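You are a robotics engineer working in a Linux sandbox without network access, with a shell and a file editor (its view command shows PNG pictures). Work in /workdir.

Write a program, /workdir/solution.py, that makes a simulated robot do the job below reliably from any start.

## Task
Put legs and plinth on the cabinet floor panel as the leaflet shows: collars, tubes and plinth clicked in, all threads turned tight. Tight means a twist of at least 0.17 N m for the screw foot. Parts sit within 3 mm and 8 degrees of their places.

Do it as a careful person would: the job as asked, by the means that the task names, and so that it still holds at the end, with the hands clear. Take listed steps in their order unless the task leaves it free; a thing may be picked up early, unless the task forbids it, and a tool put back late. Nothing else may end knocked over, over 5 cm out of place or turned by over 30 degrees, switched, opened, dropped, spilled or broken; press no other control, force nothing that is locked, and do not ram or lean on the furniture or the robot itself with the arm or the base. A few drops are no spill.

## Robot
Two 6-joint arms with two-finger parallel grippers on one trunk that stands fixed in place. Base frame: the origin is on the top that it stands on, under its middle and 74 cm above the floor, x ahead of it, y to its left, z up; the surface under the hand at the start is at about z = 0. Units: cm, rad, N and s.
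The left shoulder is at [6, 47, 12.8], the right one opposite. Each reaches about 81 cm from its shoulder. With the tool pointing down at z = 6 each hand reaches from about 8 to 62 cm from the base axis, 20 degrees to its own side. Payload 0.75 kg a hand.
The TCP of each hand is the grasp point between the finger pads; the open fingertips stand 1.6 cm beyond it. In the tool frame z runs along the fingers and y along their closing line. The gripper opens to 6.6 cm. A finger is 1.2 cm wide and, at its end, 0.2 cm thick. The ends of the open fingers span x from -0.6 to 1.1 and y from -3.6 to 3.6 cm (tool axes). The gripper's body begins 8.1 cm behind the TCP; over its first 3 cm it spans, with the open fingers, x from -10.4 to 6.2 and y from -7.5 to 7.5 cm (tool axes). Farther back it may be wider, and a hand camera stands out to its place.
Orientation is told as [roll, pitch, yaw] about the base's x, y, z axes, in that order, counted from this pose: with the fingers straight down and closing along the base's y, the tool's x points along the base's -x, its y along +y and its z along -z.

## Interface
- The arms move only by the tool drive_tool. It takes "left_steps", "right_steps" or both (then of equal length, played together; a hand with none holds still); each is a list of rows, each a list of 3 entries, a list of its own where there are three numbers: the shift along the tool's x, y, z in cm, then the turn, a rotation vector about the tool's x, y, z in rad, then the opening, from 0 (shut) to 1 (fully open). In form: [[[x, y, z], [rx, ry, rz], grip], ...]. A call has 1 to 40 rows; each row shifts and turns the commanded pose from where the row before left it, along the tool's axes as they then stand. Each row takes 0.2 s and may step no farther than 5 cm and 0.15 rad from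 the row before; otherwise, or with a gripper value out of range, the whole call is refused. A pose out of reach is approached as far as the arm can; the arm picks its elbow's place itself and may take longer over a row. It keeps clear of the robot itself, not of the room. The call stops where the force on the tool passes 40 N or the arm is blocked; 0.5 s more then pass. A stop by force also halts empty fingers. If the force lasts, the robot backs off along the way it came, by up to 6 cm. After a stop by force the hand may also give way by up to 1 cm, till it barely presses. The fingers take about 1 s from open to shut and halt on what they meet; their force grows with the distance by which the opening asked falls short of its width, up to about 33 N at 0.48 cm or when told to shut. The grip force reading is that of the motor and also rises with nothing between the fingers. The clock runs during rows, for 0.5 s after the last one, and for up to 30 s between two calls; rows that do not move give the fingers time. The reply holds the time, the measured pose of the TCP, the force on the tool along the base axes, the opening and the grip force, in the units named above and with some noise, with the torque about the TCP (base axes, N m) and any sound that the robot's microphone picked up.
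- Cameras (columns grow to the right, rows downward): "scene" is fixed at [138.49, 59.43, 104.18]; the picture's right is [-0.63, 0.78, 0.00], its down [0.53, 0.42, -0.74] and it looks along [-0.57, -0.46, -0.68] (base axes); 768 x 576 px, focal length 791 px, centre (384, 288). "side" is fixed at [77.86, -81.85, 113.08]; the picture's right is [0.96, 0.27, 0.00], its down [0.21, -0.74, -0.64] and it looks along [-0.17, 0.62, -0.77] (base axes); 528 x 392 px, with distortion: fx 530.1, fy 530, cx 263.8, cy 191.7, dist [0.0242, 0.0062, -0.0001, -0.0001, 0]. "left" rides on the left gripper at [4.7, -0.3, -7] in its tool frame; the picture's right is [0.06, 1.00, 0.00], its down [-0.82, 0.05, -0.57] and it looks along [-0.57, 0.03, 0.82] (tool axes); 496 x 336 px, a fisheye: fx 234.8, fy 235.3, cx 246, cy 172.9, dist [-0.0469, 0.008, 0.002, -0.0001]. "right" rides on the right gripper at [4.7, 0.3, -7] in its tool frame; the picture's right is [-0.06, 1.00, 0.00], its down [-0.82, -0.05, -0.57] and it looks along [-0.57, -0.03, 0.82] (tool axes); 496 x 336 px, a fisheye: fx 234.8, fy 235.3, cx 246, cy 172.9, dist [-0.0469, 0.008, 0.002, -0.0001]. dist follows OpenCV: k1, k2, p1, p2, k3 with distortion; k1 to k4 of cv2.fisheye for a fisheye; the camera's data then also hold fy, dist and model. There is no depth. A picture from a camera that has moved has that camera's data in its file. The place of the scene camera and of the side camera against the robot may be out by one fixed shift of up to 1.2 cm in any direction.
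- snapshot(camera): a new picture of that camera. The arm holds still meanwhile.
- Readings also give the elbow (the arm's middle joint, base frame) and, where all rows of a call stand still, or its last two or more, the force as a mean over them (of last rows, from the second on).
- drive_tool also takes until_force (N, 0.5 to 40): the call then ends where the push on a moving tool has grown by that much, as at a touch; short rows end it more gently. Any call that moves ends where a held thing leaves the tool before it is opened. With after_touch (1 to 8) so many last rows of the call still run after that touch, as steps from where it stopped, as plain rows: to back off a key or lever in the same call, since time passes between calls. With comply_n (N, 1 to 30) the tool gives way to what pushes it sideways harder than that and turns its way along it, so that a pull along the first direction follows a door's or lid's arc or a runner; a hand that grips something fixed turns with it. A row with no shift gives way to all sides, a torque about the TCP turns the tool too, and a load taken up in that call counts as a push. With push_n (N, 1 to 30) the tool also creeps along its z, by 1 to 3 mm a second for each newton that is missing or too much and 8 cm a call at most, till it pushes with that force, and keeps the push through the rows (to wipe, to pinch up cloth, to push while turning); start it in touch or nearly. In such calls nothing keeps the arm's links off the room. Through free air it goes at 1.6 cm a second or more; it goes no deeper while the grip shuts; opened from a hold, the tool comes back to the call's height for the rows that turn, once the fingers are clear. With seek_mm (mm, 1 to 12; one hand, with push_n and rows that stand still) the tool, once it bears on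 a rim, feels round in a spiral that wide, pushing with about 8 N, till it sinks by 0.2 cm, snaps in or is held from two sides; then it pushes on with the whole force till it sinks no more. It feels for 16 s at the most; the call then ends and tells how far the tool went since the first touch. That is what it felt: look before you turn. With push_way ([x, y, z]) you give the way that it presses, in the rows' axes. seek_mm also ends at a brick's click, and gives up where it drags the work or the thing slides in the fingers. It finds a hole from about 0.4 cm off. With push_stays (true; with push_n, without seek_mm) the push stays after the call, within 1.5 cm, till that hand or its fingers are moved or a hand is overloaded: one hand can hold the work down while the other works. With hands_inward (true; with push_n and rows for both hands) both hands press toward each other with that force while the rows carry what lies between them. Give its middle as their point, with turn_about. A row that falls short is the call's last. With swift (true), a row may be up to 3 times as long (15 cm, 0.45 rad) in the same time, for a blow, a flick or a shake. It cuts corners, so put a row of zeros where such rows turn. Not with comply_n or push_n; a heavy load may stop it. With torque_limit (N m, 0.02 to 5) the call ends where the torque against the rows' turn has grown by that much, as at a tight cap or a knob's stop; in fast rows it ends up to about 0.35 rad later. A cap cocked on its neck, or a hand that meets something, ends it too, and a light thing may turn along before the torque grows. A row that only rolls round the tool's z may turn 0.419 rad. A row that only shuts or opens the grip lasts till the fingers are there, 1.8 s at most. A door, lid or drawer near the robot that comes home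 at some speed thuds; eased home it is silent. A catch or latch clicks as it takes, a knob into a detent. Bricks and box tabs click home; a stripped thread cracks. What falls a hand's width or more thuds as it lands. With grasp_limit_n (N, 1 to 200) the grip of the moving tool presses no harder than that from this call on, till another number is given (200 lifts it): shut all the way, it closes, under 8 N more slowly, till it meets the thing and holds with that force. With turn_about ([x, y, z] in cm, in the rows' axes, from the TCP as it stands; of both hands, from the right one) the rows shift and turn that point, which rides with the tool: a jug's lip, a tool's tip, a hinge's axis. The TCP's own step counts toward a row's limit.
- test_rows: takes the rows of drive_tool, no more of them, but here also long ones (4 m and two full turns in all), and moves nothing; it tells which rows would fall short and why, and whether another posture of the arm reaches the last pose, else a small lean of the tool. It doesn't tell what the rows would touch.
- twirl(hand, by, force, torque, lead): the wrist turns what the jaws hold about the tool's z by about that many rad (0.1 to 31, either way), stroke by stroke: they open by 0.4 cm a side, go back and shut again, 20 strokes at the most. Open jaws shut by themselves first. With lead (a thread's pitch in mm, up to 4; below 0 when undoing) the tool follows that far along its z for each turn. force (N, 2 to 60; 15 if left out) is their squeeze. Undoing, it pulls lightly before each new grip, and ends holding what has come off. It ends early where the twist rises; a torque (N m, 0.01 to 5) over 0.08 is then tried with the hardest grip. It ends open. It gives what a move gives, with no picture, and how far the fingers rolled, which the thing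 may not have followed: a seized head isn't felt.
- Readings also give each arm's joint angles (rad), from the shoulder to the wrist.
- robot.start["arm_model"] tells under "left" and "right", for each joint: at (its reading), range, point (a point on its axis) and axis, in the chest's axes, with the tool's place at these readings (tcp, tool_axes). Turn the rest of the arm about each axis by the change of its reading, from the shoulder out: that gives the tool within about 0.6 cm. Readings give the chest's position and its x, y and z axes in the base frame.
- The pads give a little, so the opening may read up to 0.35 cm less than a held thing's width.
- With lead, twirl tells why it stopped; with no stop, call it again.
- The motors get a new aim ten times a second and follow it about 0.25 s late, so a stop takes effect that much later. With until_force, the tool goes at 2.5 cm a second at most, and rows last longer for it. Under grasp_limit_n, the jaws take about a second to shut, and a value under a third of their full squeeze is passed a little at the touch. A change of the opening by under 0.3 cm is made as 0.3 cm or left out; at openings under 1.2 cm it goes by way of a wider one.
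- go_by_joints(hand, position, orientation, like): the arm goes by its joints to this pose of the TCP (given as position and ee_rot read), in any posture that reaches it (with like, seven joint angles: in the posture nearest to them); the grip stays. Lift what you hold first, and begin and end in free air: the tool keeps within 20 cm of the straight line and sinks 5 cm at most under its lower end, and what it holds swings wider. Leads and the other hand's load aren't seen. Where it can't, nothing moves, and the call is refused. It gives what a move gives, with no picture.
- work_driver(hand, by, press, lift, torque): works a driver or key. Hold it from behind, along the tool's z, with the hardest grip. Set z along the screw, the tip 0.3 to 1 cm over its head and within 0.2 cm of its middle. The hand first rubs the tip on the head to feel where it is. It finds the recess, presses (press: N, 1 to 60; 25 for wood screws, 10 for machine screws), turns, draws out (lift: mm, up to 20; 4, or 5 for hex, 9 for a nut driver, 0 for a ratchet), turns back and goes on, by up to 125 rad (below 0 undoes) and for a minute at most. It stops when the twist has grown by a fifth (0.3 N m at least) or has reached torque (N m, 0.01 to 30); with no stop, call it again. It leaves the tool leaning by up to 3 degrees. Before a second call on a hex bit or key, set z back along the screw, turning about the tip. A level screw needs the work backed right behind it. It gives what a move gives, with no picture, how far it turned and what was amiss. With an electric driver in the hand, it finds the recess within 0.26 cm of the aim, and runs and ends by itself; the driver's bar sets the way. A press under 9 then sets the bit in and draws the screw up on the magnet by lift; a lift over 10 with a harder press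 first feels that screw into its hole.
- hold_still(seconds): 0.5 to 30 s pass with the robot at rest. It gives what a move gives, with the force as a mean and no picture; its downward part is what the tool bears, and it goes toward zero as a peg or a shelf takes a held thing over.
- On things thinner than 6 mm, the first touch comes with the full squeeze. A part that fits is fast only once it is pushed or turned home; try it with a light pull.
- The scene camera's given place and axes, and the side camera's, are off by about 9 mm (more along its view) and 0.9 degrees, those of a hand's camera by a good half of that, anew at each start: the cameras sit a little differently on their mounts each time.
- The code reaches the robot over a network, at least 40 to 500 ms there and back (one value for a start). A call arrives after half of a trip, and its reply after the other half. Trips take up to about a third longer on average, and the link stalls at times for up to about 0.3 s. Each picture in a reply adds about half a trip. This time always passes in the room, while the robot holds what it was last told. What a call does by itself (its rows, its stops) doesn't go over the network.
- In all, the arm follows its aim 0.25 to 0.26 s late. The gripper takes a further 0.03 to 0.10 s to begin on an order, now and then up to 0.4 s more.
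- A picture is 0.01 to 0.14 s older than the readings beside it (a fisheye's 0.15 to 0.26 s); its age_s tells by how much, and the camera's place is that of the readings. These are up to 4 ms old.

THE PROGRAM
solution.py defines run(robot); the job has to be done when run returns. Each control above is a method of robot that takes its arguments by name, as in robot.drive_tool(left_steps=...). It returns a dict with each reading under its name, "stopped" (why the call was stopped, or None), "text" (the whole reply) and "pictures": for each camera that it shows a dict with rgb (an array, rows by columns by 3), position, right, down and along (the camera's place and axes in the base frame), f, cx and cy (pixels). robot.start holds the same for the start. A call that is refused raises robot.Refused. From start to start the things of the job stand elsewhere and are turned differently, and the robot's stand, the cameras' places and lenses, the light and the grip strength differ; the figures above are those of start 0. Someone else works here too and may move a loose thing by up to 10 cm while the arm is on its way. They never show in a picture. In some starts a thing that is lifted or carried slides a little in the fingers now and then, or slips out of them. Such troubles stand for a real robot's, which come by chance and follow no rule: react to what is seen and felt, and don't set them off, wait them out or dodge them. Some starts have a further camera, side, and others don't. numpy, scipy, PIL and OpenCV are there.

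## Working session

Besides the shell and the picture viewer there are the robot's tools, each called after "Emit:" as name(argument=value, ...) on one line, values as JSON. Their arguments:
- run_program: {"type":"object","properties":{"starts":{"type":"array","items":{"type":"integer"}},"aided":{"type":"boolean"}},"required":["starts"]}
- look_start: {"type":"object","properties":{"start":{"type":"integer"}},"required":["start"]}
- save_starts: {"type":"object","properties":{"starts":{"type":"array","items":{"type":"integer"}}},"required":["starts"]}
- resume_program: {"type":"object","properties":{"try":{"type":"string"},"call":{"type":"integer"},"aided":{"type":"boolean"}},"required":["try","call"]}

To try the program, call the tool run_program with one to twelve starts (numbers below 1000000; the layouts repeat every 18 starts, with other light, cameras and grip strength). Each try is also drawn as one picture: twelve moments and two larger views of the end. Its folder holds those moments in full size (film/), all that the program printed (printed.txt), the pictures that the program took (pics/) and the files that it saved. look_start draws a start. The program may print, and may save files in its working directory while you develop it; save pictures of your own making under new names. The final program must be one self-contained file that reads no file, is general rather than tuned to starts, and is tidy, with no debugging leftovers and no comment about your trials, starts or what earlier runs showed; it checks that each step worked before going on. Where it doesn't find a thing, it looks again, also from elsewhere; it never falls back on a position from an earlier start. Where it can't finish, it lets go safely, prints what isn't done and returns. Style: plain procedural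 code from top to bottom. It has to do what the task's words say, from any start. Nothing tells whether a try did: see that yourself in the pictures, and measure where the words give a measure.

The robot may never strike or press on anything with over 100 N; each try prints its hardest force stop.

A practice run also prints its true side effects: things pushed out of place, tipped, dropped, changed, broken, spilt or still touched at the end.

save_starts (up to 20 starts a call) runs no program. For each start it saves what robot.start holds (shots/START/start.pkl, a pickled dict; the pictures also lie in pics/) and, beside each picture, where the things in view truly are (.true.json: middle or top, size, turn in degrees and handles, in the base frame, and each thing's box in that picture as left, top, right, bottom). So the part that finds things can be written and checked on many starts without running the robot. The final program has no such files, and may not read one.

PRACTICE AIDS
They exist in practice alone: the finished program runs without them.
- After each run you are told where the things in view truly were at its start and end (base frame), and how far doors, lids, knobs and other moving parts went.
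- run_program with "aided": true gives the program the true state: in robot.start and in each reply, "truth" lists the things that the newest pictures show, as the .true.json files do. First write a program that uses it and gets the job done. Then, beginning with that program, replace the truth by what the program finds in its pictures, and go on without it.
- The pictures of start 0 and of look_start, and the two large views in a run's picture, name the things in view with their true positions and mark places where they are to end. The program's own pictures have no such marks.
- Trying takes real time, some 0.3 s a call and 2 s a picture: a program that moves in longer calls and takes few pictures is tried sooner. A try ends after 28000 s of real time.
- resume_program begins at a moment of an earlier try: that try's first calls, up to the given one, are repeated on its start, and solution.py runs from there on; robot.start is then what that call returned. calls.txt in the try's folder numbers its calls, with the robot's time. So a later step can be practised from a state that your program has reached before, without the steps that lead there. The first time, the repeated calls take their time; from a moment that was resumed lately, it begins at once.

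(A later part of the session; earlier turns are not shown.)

View /tmp/a.png

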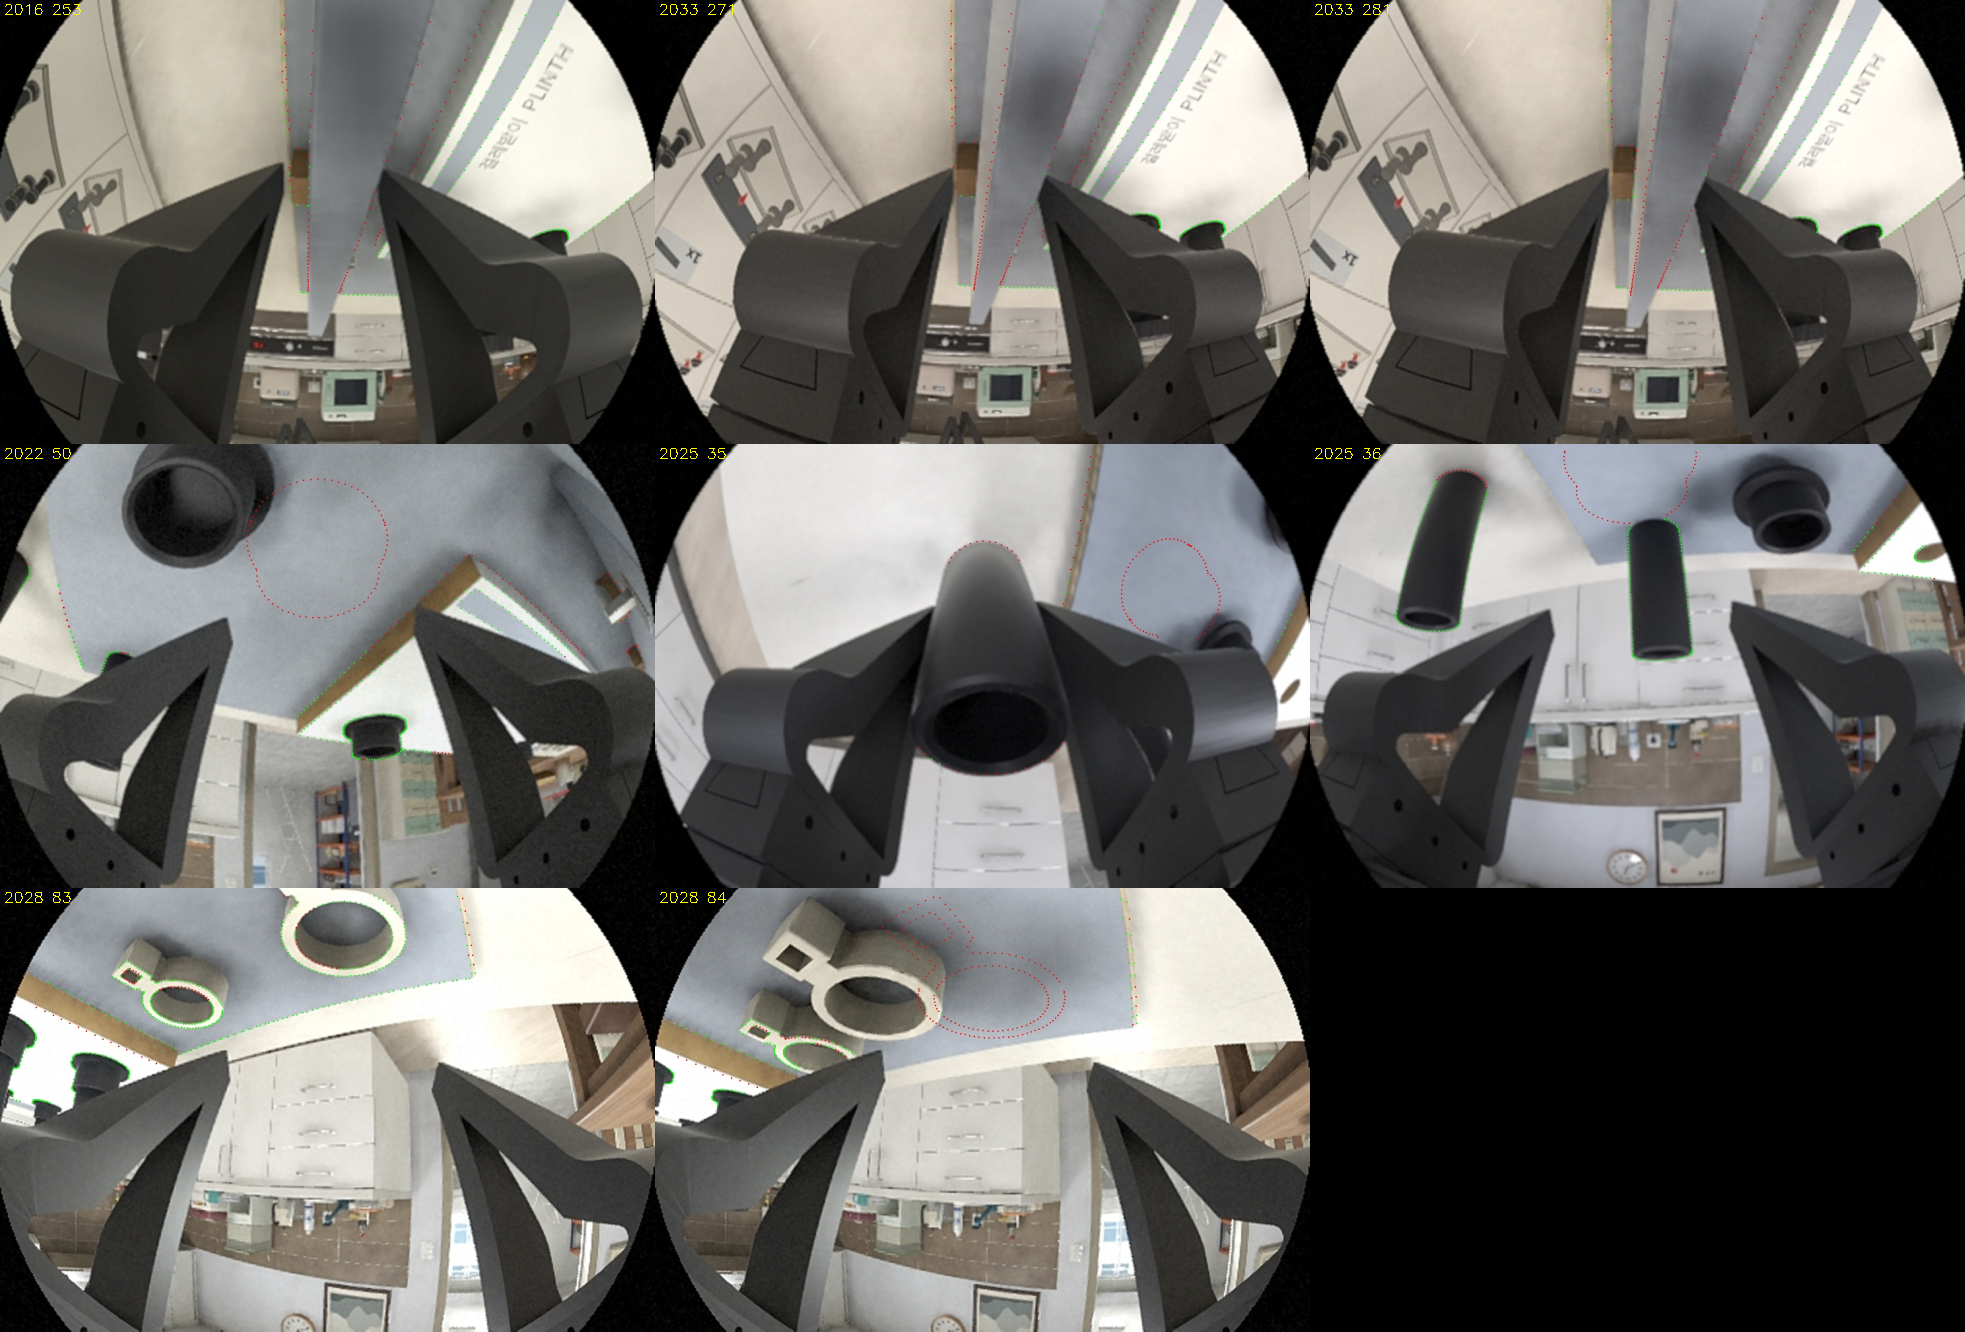

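```bash
cd /workdir; cat dev/p4b_find.py dev/p8t_screw.py
```

```text
# ---------------------------------------------------------------- finding the kit and its loose parts

KIT = {"collar": 4, "tube": 4, "clip": 2, "foot": 4}


def guess_panel(pic, C):
    """The poses at which the picture, seen from above, is most like a white panel on a darker ground."""
    xs, ys, span = np.arange(-5, 115, 0.5), np.arange(-75, 75, 0.5), np.arange(-30, 30.1, 0.5)
    uv = project(pic, put(inv(C), np.stack(np.broadcast_arrays(xs[:, None], ys, PANEL_TOP), -1)))
    image = np.log(sample(pic["image"].mean(2), uv) + 20)
    image += np.random.default_rng(0).normal(0, 0.05, image.shape).astype(np.float32)
    yaws, scores, poses = np.radians(np.arange(0, 360, 4)), [], []
    for yaw in yaws:
        x, y, _ = np.moveaxis(np.stack(np.broadcast_arrays(span[:, None], span, 0), -1) @ rot(UP * yaw), -1, 0)
        white, ground = (np.abs(x) < 10.5) & (np.abs(y) < 19), (x > -16) & (x < 11.5) & (np.abs(y) < 24)
        scores.append(cv2.matchTemplate(image, np.float32(white), cv2.TM_CCOEFF_NORMED, mask=np.float32(ground)))
    scores = np.nan_to_num(scores)
    for _ in range(6):
        k, i, j = np.unravel_index(scores.argmax(), scores.shape)
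        scores[:, max(i - 24, 0):i + 24, max(j - 24, 0):j + 24] = -1
        poses += [pose([xs[i] + 30, ys[j] + 30, PANEL_TOP], rot(UP * (yaws[k] + flip))) for flip in (0, np.pi)]
    return poses


def find_kit(pic):
    """The panel, the board under it and the plinth in the board's stand as one picture shows them, or None."""
    spread, fits = covariance(1.2, 0.02), []
    for T in guess_panel(pic, camera_pose(pic)):
        kit = [{"kind": "board", "T": T, "shape": SHAPES["panel"] + SHAPES["board"]}]
        judge_light(pic, camera_pose(pic), kit)
        C, _, seen = fit(pic, camera_pose(pic), kit, spread, {0: level(2, 0.1)}, reaches=(16, 12, 8, 5, 3, 2, 2))
        fits.append((seen[0, 1], C, kit[0]["T"]))
    _, C, T = max(fits, key=lambda f: f[0])
    things = [thing("panel", T), thing("board", T), thing("plinth", T @ pose(IN_STAND))]
    judge_light(pic, C, things)
    seen = fit(pic, C, things, spread, {0: level(1, 0.03), 2: level(0.5, 0.005)})[2]
    trace("kit", None, T[:3, 3], np.degrees(yaw_of(T)), [round(f[0]) for f in fits], seen.round().tolist(), pic["gain"])
    return things if share(seen[0]) > 0.55 and seen[:, 1].sum() > 60 else None


def footing(job, P):
    """Points brought down on what they stand on: the panel, the mat or the table."""
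    P = P * [1, 1, 0] + (job["board"]["T"][2, 3] - PANEL_TOP) * UP
    for t, solid in ((job["board"], SHAPES["board"][1]), (job["panel"], SHAPES["panel"][0])):
        p = put(inv(t["T"]), P)[..., :2]
        P[((p > solid["low"][:2]) & (p < solid["high"][:2])).all(-1), 2] = t["T"][2, 3] + solid["high"][2]
    return P


def ground(job, step):
    """A grid of points on and round the board."""
    x, y = np.meshgrid(np.arange(-29, 18, step), np.arange(-56, 56, step))
    return footing(job, put(job["board"]["T"], np.dstack([x, y, 0 * x])))


def sight(view):
    """A view with an image of its brightness, and of how far off the known things lie behind each pixel."""
    pic, C, things = view
    h, w = pic["rgb"].shape[:2]
    depth, colour, _ = render(pic, C, things, pixel_grid(pic, 4))
    depth = np.where(cv2.dilate(np.uint8(colour == FINGER), np.ones((5, 5))), 0, depth)
    bright = (cv2.GaussianBlur(pic["image"], (0, 0), 0.7) / pic["gain"]).mean(2)
    return pic, C, np.float32(np.dstack([bright, cv2.resize(np.float32(depth), (w, h), interpolation=cv2.INTER_NEAREST)]))


def brightness(seen_from, P):
    """How bright a table of points shows, and which of them are in plain view."""
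    pic, C, image = seen_from
    p = put(inv(C), P)
    uv = project(pic, p)
    got = sample(image, uv)
    return got[..., 0], in_picture(pic, uv) & (np.linalg.norm(p, axis=-1) < got[..., 1])


def blackness(sights, P):
    """For rows of points: the sum of how black each is in the view that shows it least so, and how many are seen at all."""
    least, seen = np.ones(P.shape[:-1]), np.zeros(P.shape[:-1], bool)
    for bright, sees in (brightness(s, P) for s in sights):
        least, seen = np.where(sees, np.minimum(least, np.clip((82 - bright) / 24, 0, 1)), least), seen | sees
    return (least * seen).sum(1), seen.sum(1)


def black_bodies(job, sights, kind):
    """Places, and how well the views show a part's body there as black and the air close round it as not."""
    around = np.random.default_rng(0).uniform([-4, -4, 0.2], [4, 4, 9.5], (30000, 3))
    d = distance([thing(kind, np.eye(4))], around)
    body, air = around[(d > -0.45) & (d < -0.12)][:100], around[(d > 0.4) & (d < 1.1)][:120]
    P = ground(job, 0.6).reshape(-1, 3)
    black, seen = blackness(sights, P[:, None] + body[:12])
    P = P[np.argsort(np.maximum(0.3 * seen, 2) - black)[:3000]]
    (a, m), (b, n) = (blackness(sights, P[:, None] + points) for points in (body, air))
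    return P, a / np.maximum(m, 50) - b / np.maximum(n, 1)


def rings(job, sights):
    """Places, and how well the views show edges along the two rims of a clip that lies there."""
    step, rim = 0.125, SHAPES["clip"][0]
    P, span = ground(job, step), np.arange(-20, 21) * step
    z = span + 1j * span[:, None]
    band = np.exp(-(np.minimum(abs(abs(z) - rim["r"]), abs(abs(z) - rim["bore"])) / 0.12) ** 2)
    kernel = band / band.sum() * np.exp(2j * np.angle(z))
    total, count = 0, 1
    for bright, sees in (brightness(s, P + rim["z"][1] * UP) for s in sights):
        dy, dx = np.gradient(np.log(bright + 20))
        field = np.exp(2j * np.arctan2(dy, dx)) * np.minimum(np.hypot(dx, dy) / 0.04, 1) * sees
        total = total + cv2.filter2D(field.real, -1, kernel.real) + cv2.filter2D(field.imag, -1, kernel.imag)
        count = count + cv2.filter2D(sees * 1.0, -1, abs(kernel))
    return P[::2, ::2].reshape(-1, 3), (total / count)[::2, ::2].ravel()


def candidates(job, sights, kind):
    """The likeliest poses of standing parts of a kind."""
    P, score = rings(job, sights) if kind == "clip" else black_bodies(job, sights, kind)
    best = []
    for p in P[np.argsort(-score)][:np.sum(score > 0.15)]:
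        if len(best) < 20 and apart(p, best + known_parts(job), 2.5):
            best.append(thing(kind, pose(p)))
    return best


def known_parts(job):
    return [t for t in job["things"] if t["kind"] in KIT]


def apart(p, things, least):
    return all(np.hypot(*(p - t["T"][:3, 3])[:2]) > least for t in things)


def match_outline(views, part):
    """Shift a part to where its outline best matches all views at once. Returns how much of it shows there."""
    span = np.arange(-1.35, 1.36, 0.15)
    shifts = np.array([(x, y, 0) for x in span for y in span])
    total, count = np.zeros(len(shifts)), 20
    for pic, C, things in views:
        edges = visible_edges(pic, C, things + [part], [len(things)])
        if len(edges["uv"]):
            uv = project(pic, put(inv(C), put(part["T"], edges["local"]) + shifts[:, None]))
            contrast = np.clip(0.6 * np.diff(np.log(pic["colours"][edges["sides"]].mean(2) + 20))[:, 0], -0.35, 0.35)
            a, b = (sample(pic["image"], uv + side * edges["normal"]).mean(2) + 20 for side in (-1.5, 1.5))
            total += np.clip(np.log(b / a) / np.copysign(np.maximum(abs(contrast), 0.1), contrast), -0.5, 1) @ edges["weight"]
            count += edges["weight"].sum()
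    part["T"] = shifted(part["T"], shifts[total.argmax()])
    return total.max() / count


def missing(job, kind):
    return KIT[kind] - sum(t["kind"] == kind for t in job["things"])


def find_parts(job, views):
    """Add the loose parts that the views show to the job's things, as many as are missing of each kind."""
    sights = [sight(view) for view in views]
    parts = [part for kind in KIT if missing(job, kind) for part in candidates(job, sights, kind)]
    for score, part in sorted(((match_outline(views, part), part) for part in parts), key=lambda pair: -pair[0]):
        kind = part["kind"]
        if score > 0.3 and missing(job, kind) and apart(part["T"][:3, 3], known_parts(job), 3.2):
            turned = [thing(kind, pose(part["T"][:3, 3], rot(UP * yaw))) for yaw in np.radians(np.arange(0, 360, 15 if kind == "clip" else 360))]
            scores = [match_outline(views, t) for t in turned]
            trace("found", None, kind, turned[np.argmax(scores)]["T"][:3, 3], 15 * np.argmax(scores), round(max(scores), 2))
            if max(scores) > (0.42 if kind == "clip" else 0.52):
                part = dict(turned[np.argmax(scores)], spread=level(0.3, 0.15 if kind == "clip" else 1e-3))
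                for things in [job["things"]] + [view[2] for view in views]:
                    things.append(part)


# ---------------------------------------------------------------- screwing a foot down

THREAD = 0.9
# How far a foot is counted to sink for each radian of a stroke: a little less than its thread's pitch gives.
FALL = 0.95 * 0.3 / (2 * np.pi)
SEATED = 0.25
TIGHT = 0.23
LIGHT_SQUEEZES = (6, 9, 12)
TIGHT_SQUEEZES = (12, 12, 12, 12, 14, 14, 14, 16, 16)
# Where the foot's rim lies between the pads during a stroke, from the usual grip point, in the tool's axes.
RIM_GRIP = np.array([0.25, 0, 0.1])
# How far at most a stroke draws the panel back toward where it first lay.
PULL = 0.6


def plan_strokes(job, foot):
    """The arm, the tilt and the azimuths, falling, of the longest stroke round a foot that stays clear and has reach to spare."""
    options = []
    for arm in job["arms"].values():
        out = bearing(arm, foot["T"][:3, 3])
        farther = shifted(foot["T"], [np.cos(out), np.sin(out), 0])
        cost = np.maximum(grasp_costs(job, arm, foot, farther, 0), grasp_costs(job, arm, foot, shifted(foot["T"], -THREAD * UP), 0))
        cost += 4 * np.maximum(cost - 2.6, 0)
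        first = int(round((out - yaw_of(foot["T"])) / AZIMUTHS[1])) + 8
        order = np.arange(first, first - 17, -1)
        for tilt, costs in zip(TILTS, cost[order % len(AZIMUTHS)].T):
            options += [(b - a - 1.5 * costs[a:b].max(), arm, tilt, order[a:b] * AZIMUTHS[1])
                        for a in range(14) for b in range(a + 4, 18) if np.isfinite(costs[a:b].max())]
    if not options:
        raise Setback("no hand can turn a foot")
    return max(options, key=lambda o: o[0])[1:]


def rim_pose(foot, azimuth, tilt):
    return grasp_poses("foot", foot["T"], azimuth, tilt) @ pose(-RIM_GRIP)


def height_left(job, foot):
    """How far a foot is believed still to have to go down."""
    return foot["T"][2, 3] - seat(job, "foot", foot["hole"])[2, 3]


def swing(job, arm, foot, azimuth, tilt, squeeze=0, pull=np.zeros(3)):
    """Go round a foot to an azimuth, with open fingers or gripping it and moving it by `pull` on the way."""
    along = tool_pose(arm)[:3, 1]
    way = wrap(yaw_of(foot["T"]) + azimuth + np.pi / 2 - np.arctan2(along[1], along[0]))
    qs = [arm["q"]]
    for f in np.linspace(0, 1, int(abs(way) / 0.135) + 2)[1:]:
        qs.append(solve(arm, shifted(rim_pose(foot, azimuth - (1 - f) * way, tilt), f * pull), qs[-1]))
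    arm["grip"] = float(squeeze == 0)
    rows = rows_through(arm, [], 1) + rows_through(arm, leading_aims(arm, qs), 1, 1.3)
    return play(job, arm, rows, grasp_limit_n=squeeze or 200)


def stroke(job, arm, foot, azimuths, tilt, squeeze, most_pull=0):
    """Look, line the open fingers up round a foot, turn it through the azimuths and swing back.

    On the way the foot is drawn by up to `most_pull` toward where its leg first stood, so that the panel does not creep.
    Returns the twist at the stroke's end, or nan if the fingers had no proper hold."""
    unsettle_panel(job)
    look(job, arm)
    trace("height", arm, round(height_left(job, foot), 3), "panel", job["panel"]["T"][:2, 3] - job["panel_at_first"][:2, 3], round(np.degrees(yaw_of(job["panel"]["T"]) - yaw_of(job["panel_at_first"])), 1))
    trim(job, arm, PAD, rim_pose(foot, azimuths[0], tilt) @ PAD, np.array([0.25, 0.25, 0.25, 0.04, 0.04, 0.1]), tries=3)
    pull = (put(job["panel_at_first"], HOLES[foot["hole"]]) - foot["T"][:3, 3]) * [1, 1, 0]
    pull *= min(0.4, most_pull / (np.linalg.norm(pull) + 1e-9))
    reply = swing(job, arm, foot, azimuths[-1], tilt, squeeze, pull)
    trace("stroke", arm, squeeze, arm["width"], reply[arm["hand"] + "_moment"], gap(rim_pose(foot, azimuths[-1], tilt), tool_pose(arm))[:3])
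    held = grips(arm, "foot") and not reply["stopped"]
    swing(job, arm, foot, azimuths[0], tilt)
    return reply[arm["hand"] + "_moment"][2] if held or not squeeze else np.nan


def run_down(job, arm, foot, azimuths, tilt, squeeze):
    """Give a foot as many turns as its thread still takes, with a light squeeze that slips at the thread's end."""
    swing(job, arm, foot, azimuths[0], tilt)
    misses = 0
    while height_left(job, foot) > 1e-3:
        if np.isfinite(stroke(job, arm, foot, azimuths, tilt, squeeze, PULL)):
            foot["T"] = shifted(foot["T"], -UP * min(FALL * (azimuths[0] - azimuths[-1]), height_left(job, foot)))
        else:
            misses += 1
        if misses > 3:
            raise Setback("the fingers miss a foot's rim")


def tighten(job, arm, foot, azimuths, tilt):
    """Make strokes under which the fingers slip, till two have met enough twist beyond what the empty hand reads.

    Returns the lesser of those twists, or zero."""
    swing(job, arm, foot, azimuths[0], tilt)
    idle, twists = max(stroke(job, arm, foot, azimuths, tilt, 0) for _ in range(2)), []
    for squeeze in TIGHT_SQUEEZES:
        twist = stroke(job, arm, foot, azimuths, tilt, squeeze) - idle
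        trace("tight", arm, squeeze, twist)
        if twist > TIGHT:
            twists.append(twist)
        if len(twists) == 2:
            return min(twists)
    return 0.0


def measure_foot(job, foot):
    """Measure with the fixed camera how high a foot stands in its tube."""
    unsettle_panel(job)
    refit(look_from_afar(job, "scene"), foot, covariance([0.03, 0.03, 0.6], 1e-3), (6, 4, 3, 2, 2))
    trace("measured", None, round(height_left(job, foot), 3), foot["seen"])
    height = HOME["foot"] + np.clip(height_left(job, foot), 0, THREAD)
    foot["T"] = pose(seat(job, "foot", foot["hole"], height)[:3, 3], foot["T"][:3, :3])


def screw_down(job, foot):
    """Run a foot down its thread by long strokes, tighten it by short ones, and see that it is down. Returns the twist."""
    for squeeze in LIGHT_SQUEEZES:
        arm, tilt, azimuths = plan_strokes(job, foot)
        trace("strokes", arm, arm["hand"], tilt, wrap(azimuths[[0, -1]] + yaw_of(foot["T"])))
        middle = len(azimuths) // 2
        make_way(job, arm)
        arm["grip"] = 1.0
        travel(job, arm, above(arm, rim_pose(foot, azimuths[middle], tilt), 3))
        unsettle_panel(job)
        look(job, arm)
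        follow(job, arm, line_to(arm, rim_pose(foot, azimuths[middle], tilt)))
        run_down(job, arm, foot, azimuths, tilt, squeeze)
        twist = tighten(job, arm, foot, azimuths[max(middle - 2, 0):middle + 3], tilt)
        lift_clear(job, arm)
        park(job, arm)
        measure_foot(job, foot)
        if twist and height_left(job, foot) < SEATED:
            return twist
        trace("again", arm, twist, height_left(job, foot))
    raise Setback("a foot does not get tight")
```

```bash
cd /workdir; cat dev/p6_move.py dev/p7_plan.py
```

```text
# ---------------------------------------------------------------- moving soft joints

SHOULDER = np.eye(6)[1]
STIFFNESS = np.array([105.0, 260.0, 330.0, 38.0, 100.0, 5.0])


def rows_through(arm, aims, rest=0, pace=1.0):
    """The rows that take the commanded pose through the given joint angles, with `rest` still rows at the end.

    Each row is rounded as the robot takes it and makes up for the rounding before, so that no error gathers."""
    rows, T = [], forward(arm["model"], arm["aim"])[0] @ arm["rounding"]
    for aim in aims:
        start = arm["aim"]
        rates = np.array([forward(arm["model"], q)[1] @ (aim - start) for q in np.linspace(start, aim, 5)])
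        shift, turn = np.linalg.norm(rates.reshape(-1, 2, 3), axis=2).max(0)
        n = int(max(shift / 3.2, turn / 0.11, np.abs(aim - start).max() / 0.11) / pace) + 1
        for i in range(1, n + 1):
            step = inv(T) @ forward(arm["model"], start + (aim - start) * i / n)[0]
            rows.append([step[:3, 3].round(2).tolist(), rotvec(step[:3, :3]).round(3).tolist(), arm["grip"]])
            T = T @ pose(rows[-1][0], rot(rows[-1][1]))
        arm["aim"], arm["rounding"] = aim, inv(forward(arm["model"], aim)[0]) @ T
    return rows + [[[0, 0, 0], [0, 0, 0], arm["grip"]]] * rest


def play(job, arm, rows, **options):
    for i in range(0, len(rows), 40):
        try:
            reply = note(job, job["robot"].drive_tool(**{arm["hand"] + "_steps": rows[i:i + 40]}, **options))
        except job["robot"].Refused as refusal:
            arm["aim"], arm["in_step"] = arm["q"], False
            raise Setback(refusal)
        trace("drive", arm, reply)
        if reply["stopped"]:
            arm["aim"], arm["in_step"] = arm["q"], False
            break
    return reply


def drive(job, arm, aims, rest=0, pace=1.0, **options):
    return play(job, arm, rows_through(arm, aims, rest, pace), **options)


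def get_in_step(job, arm):
    """Command a whole pose once, so that the program knows exactly where the rows' steps begin."""
    T = forward(arm["model"], arm["aim"])[0]
    try:
        note(job, job["robot"].go_by_joints(hand=arm["hand"], position=T[:3, 3].tolist(), like=np.insert(arm["aim"], 2, 0).tolist(),
                                            orientation=Rotation.from_matrix(T[:3, :3] @ TOOL_DOWN).as_euler("xyz").tolist()))
        arm["in_step"] = True
    except job["robot"].Refused as refusal:
        print(f"Going on from the readings: {refusal}")


def set_grip(job, arm, width, rest=1, **options):
    arm["grip"] = float(np.clip(width / FULL_WIDTH, 0, 1))
    return drive(job, arm, [], rest, **options)


def slack(arm, q):
    """How far each joint's aim must lie from q to bear the arm's weight, and how far beyond that to overcome friction."""
    T = forward(arm["model"], q)[0]
    wrist = T[:3, 3] - 16 * T[:3, 2] - arm["model"]["points"][1]
    r = np.hypot(wrist[0], wrist[1])
    return (-np.array([0, 0.007 + 0.0004 * r, 0.006 + 0.00012 * r, 0, -0.002, 0]),
            np.array([0.002, 0.009 + 0.00027 * r, 0.008, 0.003, 0.004, 0.003]))


def leading_aims(arm, qs):
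    """The aims for going from the first of the given joint angles through the others, each leading by the joint's friction."""
    aims = []
    for before, q in zip(qs, qs[1:]):
        weight, friction = slack(arm, q)
        arm["way"] = np.where(np.abs(q - before) > 0.002, np.sign(q - before), arm["way"])
        aims.append(q + weight + arm["way"] * friction)
    return aims


def follow(job, arm, qs, rest=0):
    return drive(job, arm, leading_aims(arm, [arm["q"]] + qs), rest)


def follow_on(job, arm, qs, rest=0):
    """Like follow, but keeping what the joints, all but the shoulder, have lately needed beyond their usual lead."""
    weight, friction = slack(arm, arm["q"])
    beyond = (arm["aim"] - arm["q"] - weight - arm["way"] * friction) * (1 - SHOULDER)
    return drive(job, arm, [aim + beyond for aim in leading_aims(arm, [arm["q"]] + qs)], rest)


def solve(arm, T, near=None):
    q, short = inverse(arm["real"], T, arm["q"] if near is None else near)
    if not short < 1.5:
        raise Setback(f"the {arm['hand']} arm does not reach {T[:3, 3].round(1)}")
    return q


def line_to(arm, T, step=1.0):
    """Joint angles along the straight line from the tool's pose to T."""
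    now, q, qs = tool_pose(arm), arm["q"], []
    d = gap(T, now)
    n = int(max(np.linalg.norm(d[:3]) / step, np.linalg.norm(d[3:]) / 0.1)) + 1
    for i in range(1, n + 1):
        q = solve(arm, nudged(now, d * i / n), q)
        qs.append(q)
    return qs


def slopes_at(arm, q, in_hand):
    """The pose of a frame that rides with the tool, and its Jacobian."""
    T, J = forward(arm["real"], q)
    P = T @ in_hand
    return P, np.vstack([J[:3] + np.cross(J[3:].T, P[:3, 3] - T[:3, 3]).T, J[3:]])


def lowered_to(arm, in_hand, height):
    """The joint angles at which the shoulder alone has brought a frame in the hand to a height."""
    q = arm["q"]
    for _ in range(3):
        P, J = slopes_at(arm, q, in_hand)
        q = q + SHOULDER * (height - P[2, 3]) / J[2, 1]
    return q


def trim(job, arm, in_hand, goal, allowed, landing=False, tries=5):
    """Bring a frame in the hand to its goal by small moves, made as far as may be by the joints that stick least.

    With `landing` it is only lined up, so that lowering the shoulder will bring it there. Returns what is left of the way."""
    for attempt in range(tries + 1):
        P, J = slopes_at(arm, lowered_to(arm, in_hand, goal[2, 3]) if landing else arm["q"], in_hand)
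        e = gap(goal, P)
        trace("trim", arm, e)
        if np.abs(e / allowed).max() < 1 or attempt == tries:
            return e
        A, moving = J / allowed[:, None], np.ones(6, bool)
        for j, least in ((1, 0 if landing else 0.012), (0, 0.003), (2, 0.004), (3, 0.0015), (4, 0.0015), (5, 0.003), (5, 0)):
            step = np.linalg.solve((A * moving).T @ (A * moving) + np.diag([2e4, 3e3, 3e3, 500, 500, 500]), (A * moving).T @ (e / allowed))
            moving[j] &= abs(step[j]) >= least
        if landing:
            step[1] = 0
        way = np.where(step != 0, np.sign(step), arm["way"])
        way[1] = np.sign(step[1])
        aim = arm["aim"] + step + (way - arm["way"]) * slack(arm, arm["q"])[1]
        arm["way"] = way
        drive(job, arm, [aim], 1)


def bear_down(job, arm, q, point, force, rest=1):
    """Aim so that the hand, held at q, presses straight down on a point with about that force."""
    T, J = forward(arm["real"], q)
    torque = -force * (J[2] + J[3:].T @ np.cross(point - T[:3, 3], UP)) / 100
    weight, friction = slack(arm, q)
    arm["way"] = SHOULDER * (force > 0)
    return drive(job, arm, [q + weight + arm["way"] * friction + torque / STIFFNESS], rest, 0.5)


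def approach(azimuth, tilt):
    """The tool's axes when it points down and, by `tilt`, toward `azimuth`, with the fingers closing level."""
    return Rotation.from_euler("ZY", np.stack(np.broadcast_arrays(azimuth, -tilt), -1)).as_matrix() @ TOOL_DOWN


def bearing(arm, p):
    d = np.asarray(p)[:2] - arm["real"]["points"][1][:2]
    return np.arctan2(d[1], d[0])


def to_wrist(arm, T):
    """The way from the shoulder to the wrist with the tool at T."""
    wrist = put(inv(arm["real"]["tool"]), arm["real"]["points"][4])
    return T[..., :3, :3] @ wrist + T[..., :3, 3] - arm["real"]["points"][1]


def stretch(arm, T):
    return np.linalg.norm(to_wrist(arm, T), axis=-1)


def posture(arm, T):
    """With the tool at T: the level direction in which the arm reaches out, and the slopes of its upper arm and forearm."""
    w = to_wrist(arm, T)
    links = np.linalg.norm(np.diff(arm["real"]["points"][[1, 2, 4]], axis=0), axis=1).sum()
    slope, fold = np.arcsin(unit(w)[..., 2]), np.arccos(np.minimum(stretch(arm, T) / links, 1))
    return unit(w * [1, 1, 0]), slope + fold, slope - fold


def elbow_clearance(job, arm, T):
    """How far the upper arm's outer end stays from the leaflet's room with the tool at T."""
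    out, slope, _ = posture(arm, T)
    along = out * np.cos(slope)[..., None] + UP * np.sin(slope)[..., None]
    return np.min([distance(job["kept_clear"], arm["real"]["points"][1] + r * along) for r in (24, 30)], 0)


def wrist_bend(arm, T):
    """How far the wrist stays from straight, where it could not turn freely, while the tool comes down to T."""
    (out, _, slope), z = posture(arm, T), T[..., :3, 2]
    pitch = (z * out).sum(-1) * np.sin(slope) - z[..., 2] * np.cos(slope)
    return np.hypot(np.cross(out, z)[..., 2], np.maximum(pitch, 0)) * (pitch > -0.2)


def held_points(arm):
    if arm["held"] is None:
        return np.zeros((0, 3))
    return put(arm["in_hand"], outline(arm["held"], np.array([0, 0, 1e3]))[::4, :3])


def obstacles(job, *but):
    return [t for t in job["things"] if not t.get("held") and not any(t is b for b in but)] + job["kept_clear"]


def clearances(job, arm, poses):
    """How far the hand and its load stay from everything at each of the tool's poses."""
    points = np.vstack([hand_points(max(arm["width"], arm["grip"] * FULL_WIDTH)), held_points(arm)])
    return distance(obstacles(job), np.array([put(T, points) for T in poses])).min(1)


def path_clearance(job, arm, qs):
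    steps = [qs[0]] + [a + (b - a) * f for a, b in zip(qs, qs[1:])
                       for f in np.linspace(0, 1, int(np.abs(b - a).max() / 0.05) + 2)[1:]]
    return clearances(job, arm, [forward(arm["real"], q)[0] for q in steps]).min()


def travel(job, arm, T, rest=1, margin=2.5):
    """Go to T by the joints, raising the arm on the way as far as is needed to stay clear, and come down at the end."""
    if not arm["in_step"]:
        get_in_step(job, arm)
    start, goal = arm["q"], solve(arm, T, np.array([bearing(arm, T[:3, 3]), 0.5, 1.2, 0, 1.2, 0]))
    margin = min(margin, path_clearance(job, arm, [start]) - 0.3, path_clearance(job, arm, [goal]) - 0.3)
    for lift in np.arange(0.05, 0.5, 0.05):
        qs = [start - (lift - 0.05) * SHOULDER, goal - lift * SHOULDER, goal][int(lift < 0.06):]
        if path_clearance(job, arm, [start] + qs) > margin:
            break
    return follow(job, arm, qs, rest)

# ---------------------------------------------------------------- choosing how to hold a part

PAD = pose([0.3, 0, 0.8])
GRIP_AT = {"collar": [0, 0, 2.9], "tube": [0, 0, 4.2], "foot": [0, 0, 3.6], "clip": [0, 0, 1.15], "plinth": [-2.2, 0, 5.3]}
GRIP_WIDTH = {"collar": 4.26, "tube": 3.33, "foot": 5.1, "clip": 4.48, "plinth": 1.2}
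ROUND = ("collar", "tube", "foot")
# Over the panel's face: where a part's origin meets its seat, and where it ends.
MOUTH = {"collar": 0.0, "tube": 2.36, "clip": 8.54, "foot": 8.54, "plinth": 3.96}
HOME = {"collar": -1.0, "tube": 0.4, "clip": 2.36, "foot": 5.9, "plinth": 2.7}
SOCKET = np.array([-3.4, 0, 0])
TILTS = np.arange(0, 1.01, 0.1)
AZIMUTHS = np.radians(np.arange(0, 360, 7.5))
FULL_STRETCH = 59.6
# What one more carry weighs against an awkward grip.
DETOUR = 1.8


def opening(kind):
    return min(FULL_WIDTH, GRIP_WIDTH[kind] + 1.8)


def grasp_poses(kind, where, azimuths, tilts):
    azimuths, tilts = np.broadcast_arrays(azimuths, tilts)
    T = np.tile(pose(put(where, GRIP_AT[kind])), (azimuths.size, 1, 1))
    T[:, :3, :3] = approach(yaw_of(where) + azimuths.ravel(), tilts.ravel())
    return (T @ inv(PAD)).reshape(azimuths.shape + (4, 4))


def least_distance(things, T, points):
    return distance(things, points @ T[:, :3, :3].transpose(0, 2, 1) + T[:, None, :3, 3]).min(1)


def hand_clearance(things, T, width):
    """For tool poses: how far the fingers' blades stay from what stands about, and the rest of the hand from everything."""
    near = [t for t in things if distance([t], T[:, :3, 3]).min() < 16]
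    blades = np.vstack([BLADE_POINTS + [0, width / 2, 0], BLADE_POINTS * [1, -1, 1] - [0, width / 2, 0]])
    standing = [t for t in near if t["kind"] not in ("panel", "board") and distance([t], T[:1, :3, 3])[0] < 8]
    return np.minimum(least_distance(standing, T, blades), least_distance(near, T, hand_points(width, False)))


def grasp_costs(job, arm, part, where, rise=3.0, without=()):
    """How awkward it is to hold a part at a pose, by azimuth from its own x axis and by tilt; the hand must also rise."""
    kind, p = part["kind"], where[:3, 3]
    T = grasp_poses(kind, where, AZIMUTHS[:, None], TILTS)
    spare = FULL_STRETCH - np.maximum(stretch(arm, T), stretch(arm, T + pose(rise * UP) - np.eye(4)))
    swing, bent = wrap(yaw_of(where) + AZIMUTHS[:, None] - bearing(arm, p)), wrist_bend(arm, T)
    elbow = elbow_clearance(job, arm, T)
    ok = (spare > 0) & (np.abs(swing) < 1.25) & (bent > 0.22) & (elbow > 1.8)
    if kind == "plinth":
        ok &= np.abs(np.cos(AZIMUTHS[:, None])) < 0.01
    cost = np.full(spare.shape, np.inf)
    if ok.any():
        things = [t for t in obstacles(job, part, *without) if "hole" not in t or np.linalg.norm(t["T"][:2, 3] - p[:2]) > 1]
        clear = hand_clearance(things, T[ok], opening(kind))
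        if kind == "clip":
            lug = {"kind": "lug", "T": where, "shape": part["shape"][1:]}
            clear = np.minimum(clear, 2 * hand_clearance([lug], T[ok], GRIP_WIDTH[kind]) + 0.6)
        if kind == "plinth":
            clear = np.minimum(clear, least_distance([thing(kind, where)], T[ok], BODY_POINTS))
        cost[ok] = np.where(clear > 0.3, 1.5 * np.maximum(2.0 - clear, 0) ** 2 + 0.25 * np.maximum(3.0 - spare[ok], 0) ** 2, np.inf)
    return cost + 0.5 * swing ** 2 + 0.6 * (TILTS - 0.25) ** 2 + 15 * np.maximum(0.45 - bent, 0) ** 2 + 0.4 * np.maximum(3.5 - elbow, 0) ** 2


def both_hands(job, part, where, **options):
    return np.array([grasp_costs(job, job["arms"][hand], part, where, **options) for hand in HANDS])


def by_grip(kind, costs):
    """Costs by what stays the same during a carry: the hand, the tilt and, unless the part is round, the azimuth."""
    return costs.min(-2, keepdims=True) if kind in ROUND else costs


def least_by_grip(kind, stops):
    return np.min([by_grip(kind, costs) for _, costs in stops], 0)


def cheapest_carry(job, part, here, goal, there):
    """The best way to take a part to a pose, given the costs of holding it where it is and there."""
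    total = here + by_grip(part["kind"], there)
    h, i, k = np.unravel_index(total.argmin(), total.shape)
    j = there[h, :, k].argmin() if part["kind"] in ROUND else i
    return {"arm": job["arms"][HANDS[h]], "part": part, "goal": goal, "cost": total.min(),
            "tilt": TILTS[k], "from": AZIMUTHS[i], "to": AZIMUTHS[j], "grip": (h, i, k)}


def loose_parts(job, kind=None):
    return [t for t in job["things"] if t["kind"] in GRIP_AT and kind in (None, t["kind"]) and "hole" not in t]


def free_spots(job, part, points):
    """The poses, at those of the points, where a part can stand apart from the others."""
    P = footing(job, points)
    others = [dict(t, shape=t["shape"][3:]) if t is job["board"] else t for t in obstacles(job, part, job["panel"])]
    free = np.min([distance(others, P + h * UP) for h in (0.5, 3.5)], 0) > 4.5
    return [pose(p, rot(UP * yaw_of(part["T"]))) for p in P[free]]


def spots_on_panel(job, part):
    points = np.array([(x, y, 0) for x in np.arange(-7.5, 6, 2.0) for y in np.arange(-8, 6.1, 1.4)])
    return free_spots(job, part, put(job["panel"]["T"], points[np.linalg.norm(points[:, None] - HOLES, axis=2).min(1) > 5]))


def spots_aside(job, part):
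    """Free poses on the mat beside the panel, and on the table beside the board."""
    points = [(x, side * y, 0) for x in np.arange(-16, 9, 4.0) for y in (26, 31, 36.5, 44.5) for side in (-1, 1)]
    return free_spots(job, part, put(job["board"]["T"], points))


def relays(job, part, at_goal):
    """Stops on the panel where a part can change hands or be gripped anew, with their costs up to the goal by one more stop at most."""
    kind, spots = part["kind"], []
    for spot in spots_on_panel(job, part):
        at_spot = both_hands(job, part, spot)
        for steps in [0] if kind in ROUND else range(len(AZIMUTHS)):
            spots.append((nudged(spot, np.r_[0, 0, 0, UP * steps * AZIMUTHS[1]]), np.roll(at_spot, -steps, 1)))
    stops = []
    for _ in range(2):
        onward = least_by_grip(kind, [(None, at_goal)] + stops)
        stops = [(spot, costs + DETOUR + (costs + onward).min()) for spot, costs in spots]
    return stops


def plan_clearing(job, parts, onward, to_beat):
    """The carry that takes a neighbour out of the way of one of the parts, if that brings the whole cost under `to_beat`."""
    options = []
    for count in (1, 2):
        for part in parts:
            near = [t for t in loose_parts(job) if t["kind"] in KIT and t is not part and not apart(t["T"][:3, 3], [part], 14)]
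            for others in itertools.combinations(near, count):
                after = (both_hands(job, part, part["T"], without=others) + onward).min() + count * DETOUR
                if after < to_beat:
                    costs = [both_hands(job, other, other["T"]).min() for other in others]
                    options.append((after + min(costs), part, others, others[np.argmin(costs)]))
        if np.isfinite(min([to_beat] + [option[0] for option in options])):
            break
    cost, part, others, other = min(options, key=lambda option: option[0], default=(np.inf, None, None, None))
    if not cost < to_beat:
        return None
    source, here, carries = other["T"], both_hands(job, other, other["T"]), []
    for spot in spots_aside(job, other):
        there = both_hands(job, other, spot)
        carry = cheapest_carry(job, other, here, spot, there)
        if carry["cost"] < to_beat:
            other["T"] = spot
            carry["cost"] += (both_hands(job, part, part["T"], without=[t for t in others if t is not other]) + onward).min()
            carry["cost"] += 0.3 * sum(min((both_hands(job, t, t["T"]) + onward).min(), 8) for t in parts if t is not part)
            carry["cost"] += 0.3 * np.minimum(there.min((0, 1))[::3], 3).sum()
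            other["T"] = source
            carries.append(carry)
    return min((carry for carry in carries if np.isfinite(carry["cost"])), key=lambda carry: carry["cost"], default=None)


def plan_putting_down(job, carry):
    """The way to the handiest place where a part can be left as it is held; the plinth goes back in its stand."""
    part, here = carry["part"], np.full((len(HANDS), len(AZIMUTHS), len(TILTS)), np.inf)
    here[carry["grip"]] = 0
    spots = [carry["source"]] if part["kind"] == "plinth" else spots_on_panel(job, part) + spots_aside(job, part)
    carries = [cheapest_carry(job, part, here, spot, both_hands(job, part, spot)) for spot in spots]
    return min(carries + [dict(carry, goal=carry["source"], to=carry["from"], cost=1e3)], key=lambda c: c["cost"])


def next_carry(job, parts, goal):
    """The next carry on the way of one of the parts to the goal: there, to a stop on the panel, or of a neighbour."""
    if not parts:
        raise Setback("a part is not to be found")
    kind = parts[0]["kind"]
    at_goal = both_hands(job, parts[0], goal, rise=MOUTH[kind] - HOME[kind] + 1)
    heres = [both_hands(job, part, part["T"]) for part in parts]
    stops = [(goal, at_goal)]
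    if (np.array(heres) + by_grip(kind, at_goal)).min() > DETOUR and kind != "plinth":
        stops += relays(job, parts[0], at_goal)
    carry = min((cheapest_carry(job, part, here, *stop) for part, here in zip(parts, heres) for stop in stops), key=lambda c: c["cost"])
    onward = least_by_grip(kind, stops)
    if carry["cost"] > onward.min() + DETOUR:
        carry = plan_clearing(job, parts, onward, carry["cost"]) or carry
    if not np.isfinite(carry["cost"]):
        raise Setback(f"no hand can take a {kind} to its place")
    return dict(carry, last=carry["goal"] is goal)
```

```bash
cd /workdir; cat dev/head.txt dev/final.py dev/build.sh dev/e16.py; cat dev/p1_geom.py dev/p2_kin.py
```

```text
"""Fit four legs and the plinth to the cabinet floor panel.

The kit's parts are modelled as simple solids and fitted to the edges in the cameras' pictures. Each picture from a hand
also corrects the model of that arm, whose joints are soft. Collars, tubes and the plinth are pressed till they click,
clips are slid over their tubes, and feet are turned down till they bear the twist that is asked for.
"""
# builds the tidy program: final.py [out]
import glob,sys,re,ast
src=''.join(open(f).read() for f in sorted(glob.glob('/workdir/dev/p[0-9]*.py')))
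lines=[l for l in src.split('\n') if not l.strip().startswith('trace(') and not l.endswith('# dev')]
src='\n'.join(lines)
src=re.sub(r'\n*(# -{20,} [^\n]*)\n+',r'\n\n\n\1\n\n',src)
src=re.sub(r'(# -{20,} [^\n]*)\n\n(def |class )',r'\1\n\n\2',src)
src=open('/workdir/dev/head.txt').read()+src.lstrip('\n').rstrip('\n')+'\n'
ast.parse(src); assert not re.search(r'(?<!np\.)trace\(',src)
open(sys.argv[1] if len(sys.argv)>1 else '/workdir/solution.py','w').write(src)
print(len(src.split('\n')),'lines')
#!/bin/bash
# usage: build.sh experiment.py  -> solution.py with the development helpers
cd /workdir; cat dev/p[0-9]*.py dev/devtools.py $1 > solution.py; python3 -c "import ast;ast.parse(open('solution.py').read())"
_clear = get_clear
def get_clear(job):
    truth_moved(job); _clear(job)
def truth_moved(job):
    r = job["robot"].snapshot(camera="scene")
    LOG["n"] += 1; cv2.imwrite(f"ov/{LOG['n']:03d}_setback.jpg", r["pictures"]["scene"]["rgb"][..., ::-1])
    print("   TRUTH", "; ".join(f"{t['name'].split()[-1]} {t['centre']} y{t['yaw']:.0f}" + (f" TILT {t['tilt']}" if t["tilt"] else "") for t in r.get("truth", [])))
import itertools

import numpy as np
import cv2
from scipy.spatial import ConvexHull
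from scipy.spatial.transform import Rotation

# ---------------------------------------------------------------- poses (cm, rad)

UP = np.array([0.0, 0.0, 1.0])
TOOL_DOWN = np.diag([-1.0, 1.0, -1.0])


def unit(v):
    return v / (np.linalg.norm(v, axis=-1, keepdims=True) + 1e-12)


def rot(w):
    return Rotation.from_rotvec(np.asarray(w, float)).as_matrix()


def rotvec(R):
    return Rotation.from_matrix(R).as_rotvec()


def pose(p=(0, 0, 0), R=None):
    T = np.eye(4)
    T[:3, 3] = p
    if R is not None:
        T[:3, :3] = R
    return T


def inv(T):
    return np.linalg.inv(T)


def frame(p, axes):
    """The pose at p whose axes are nearest to the three given ones."""
    u, _, vt = np.linalg.svd(np.array(axes, float).T)
    return pose(p, u @ vt)


def put(T, P):
    return np.asarray(P, float) @ T[:3, :3].T + T[:3, 3]


def nudged(T, d):
    """T shifted by d[:3] and turned about its own origin by d[3:], both in the outer frame."""
    return pose(T[:3, 3] + d[:3], rot(d[3:]) @ T[:3, :3])


def shifted(T, d):
    return pose(T[:3, 3] + np.asarray(d, float), T[:3, :3])


def gap(A, B):
    """The nudge that takes pose B to pose A."""
    return np.r_[A[:3, 3] - B[:3, 3], rotvec(A[:3, :3] @ B[:3, :3].T)]


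def yaw_of(T):
    return np.arctan2(T[1, 0], T[0, 0])


def lean_of(T):
    return np.arccos(np.clip(T[2, 2], -1, 1))


def wrap(a):
    return (a + np.pi) % (2 * np.pi) - np.pi


# ---------------------------------------------------------------- cameras

def camera_pose(pic):
    return frame(pic["position"], [pic["right"], pic["down"], pic["along"]])


def bend(pic, r):
    """Distance from the picture's centre, in focal lengths, of a ray at angle r to the axis."""
    k = pic.get("dist", np.zeros(5))
    if pic.get("model") == "fisheye":
        s = r * r
        return r * (1 + s * (k[0] + s * (k[1] + s * (k[2] + s * k[3]))))
    t = np.tan(np.minimum(r, 1.2))
    return t * (1 + t * t * (k[0] + t * t * k[1]))


def project(pic, P):
    """Pixels of points given in the camera's frame."""
    rho = np.hypot(P[..., 0], P[..., 1]) + 1e-9
    s = bend(pic, np.minimum(np.arctan2(rho, P[..., 2]), 1.7)) / rho
    return np.stack([pic["cx"] - 0.5 + pic["f"] * s * P[..., 0],
                     pic["cy"] - 0.5 + pic.get("fy", pic["f"]) * s * P[..., 1]], -1)


def rays(pic, uv):
    """Unit rays in the camera's frame through pixels."""
    x = (uv[..., 0] + 0.5 - pic["cx"]) / pic["f"]
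    y = (uv[..., 1] + 0.5 - pic["cy"]) / pic.get("fy", pic["f"])
    d = np.hypot(x, y) + 1e-9
    table = np.linspace(0, 1.5 if pic.get("model") == "fisheye" else 1.1, 1500)
    r = np.interp(d, bend(pic, table), table)
    return np.stack([np.sin(r) * x / d, np.sin(r) * y / d, np.cos(r)], -1)


def in_picture(pic, uv, margin=3):
    h, w = pic["rgb"].shape[:2]
    ok = (uv[..., 0] > margin) & (uv[..., 0] < w - 1 - margin) & (uv[..., 1] > margin) & (uv[..., 1] < h - 1 - margin)
    if pic.get("model") == "fisheye":
        ok &= np.hypot(uv[..., 0] - pic["cx"], uv[..., 1] - pic["cy"]) < 0.5 * w - 3 - margin
    return ok


def pixel_grid(pic, step):
    h, w = pic["rgb"].shape[:2]
    return np.stack(np.meshgrid(np.arange((step - 1) / 2, w, step), np.arange((step - 1) / 2, h, step)), -1)


def sample(image, uv):
    m = np.ascontiguousarray(uv, np.float32)
    return cv2.remap(image, m, None, cv2.INTER_LINEAR, borderMode=cv2.BORDER_REPLICATE)

# ---------------------------------------------------------------- the arms' kinematics

JOINTS = [0, 1, 3, 4, 5, 6]


def arm_from_model(model, chest):
    points = put(chest, np.array(model["point"])[JOINTS])
    axes = unit(np.array(model["axis"])[JOINTS] @ chest[:3, :3].T)
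    return {"at": np.array(model["at"])[JOINTS], "range": np.array(model["range"])[JOINTS],
            "points": points, "axes": axes, "tool": chest @ frame(model["tcp"], model["tool_axes"])}


def forward(arm, q):
    """The tool's pose and its Jacobian at joint angles q."""
    T = np.eye(4)
    points, axes = [], []
    for point, axis, R in zip(arm["points"], arm["axes"], rot(arm["axes"] * (q - arm["at"])[:, None])):
        points.append(put(T, point))
        axes.append(T[:3, :3] @ axis)
        T = T @ pose(point - R @ point, R)
    T = T @ arm["tool"]
    axes = np.array(axes)
    return T, np.vstack([np.cross(axes, T[:3, 3] - np.array(points)).T, axes.T])


def inverse(arm, T, q):
    """Joint angles near q for a tool pose, and how far they fall short of it."""
    scale = np.array([1, 1, 1, 20, 20, 20.0])
    for _ in range(60):
        now, J = forward(arm, q)
        e = gap(T, now) * scale
        if np.linalg.norm(e) < 1e-3:
            break
        J = J * scale[:, None]
        step = np.linalg.solve(J.T @ J + 0.3 * np.eye(6), J.T @ e)
        q = np.clip(q + step * min(1, 0.3 / (np.abs(step).max() + 1e-9)), arm["range"][:, 0], arm["range"][:, 1])
        q[[2, 4]] = np.maximum(q[[2, 4]], [0.25, 0.05])
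    return q, np.linalg.norm(e)


def read_pose(reply, hand):
    return pose(reply[hand + "_position"], Rotation.from_euler("xyz", reply[hand + "_ee_rot"]).as_matrix() @ TOOL_DOWN)


def read_joints(reply, hand):
    return np.array(reply[hand + "_joint angles"], float)[JOINTS]
```

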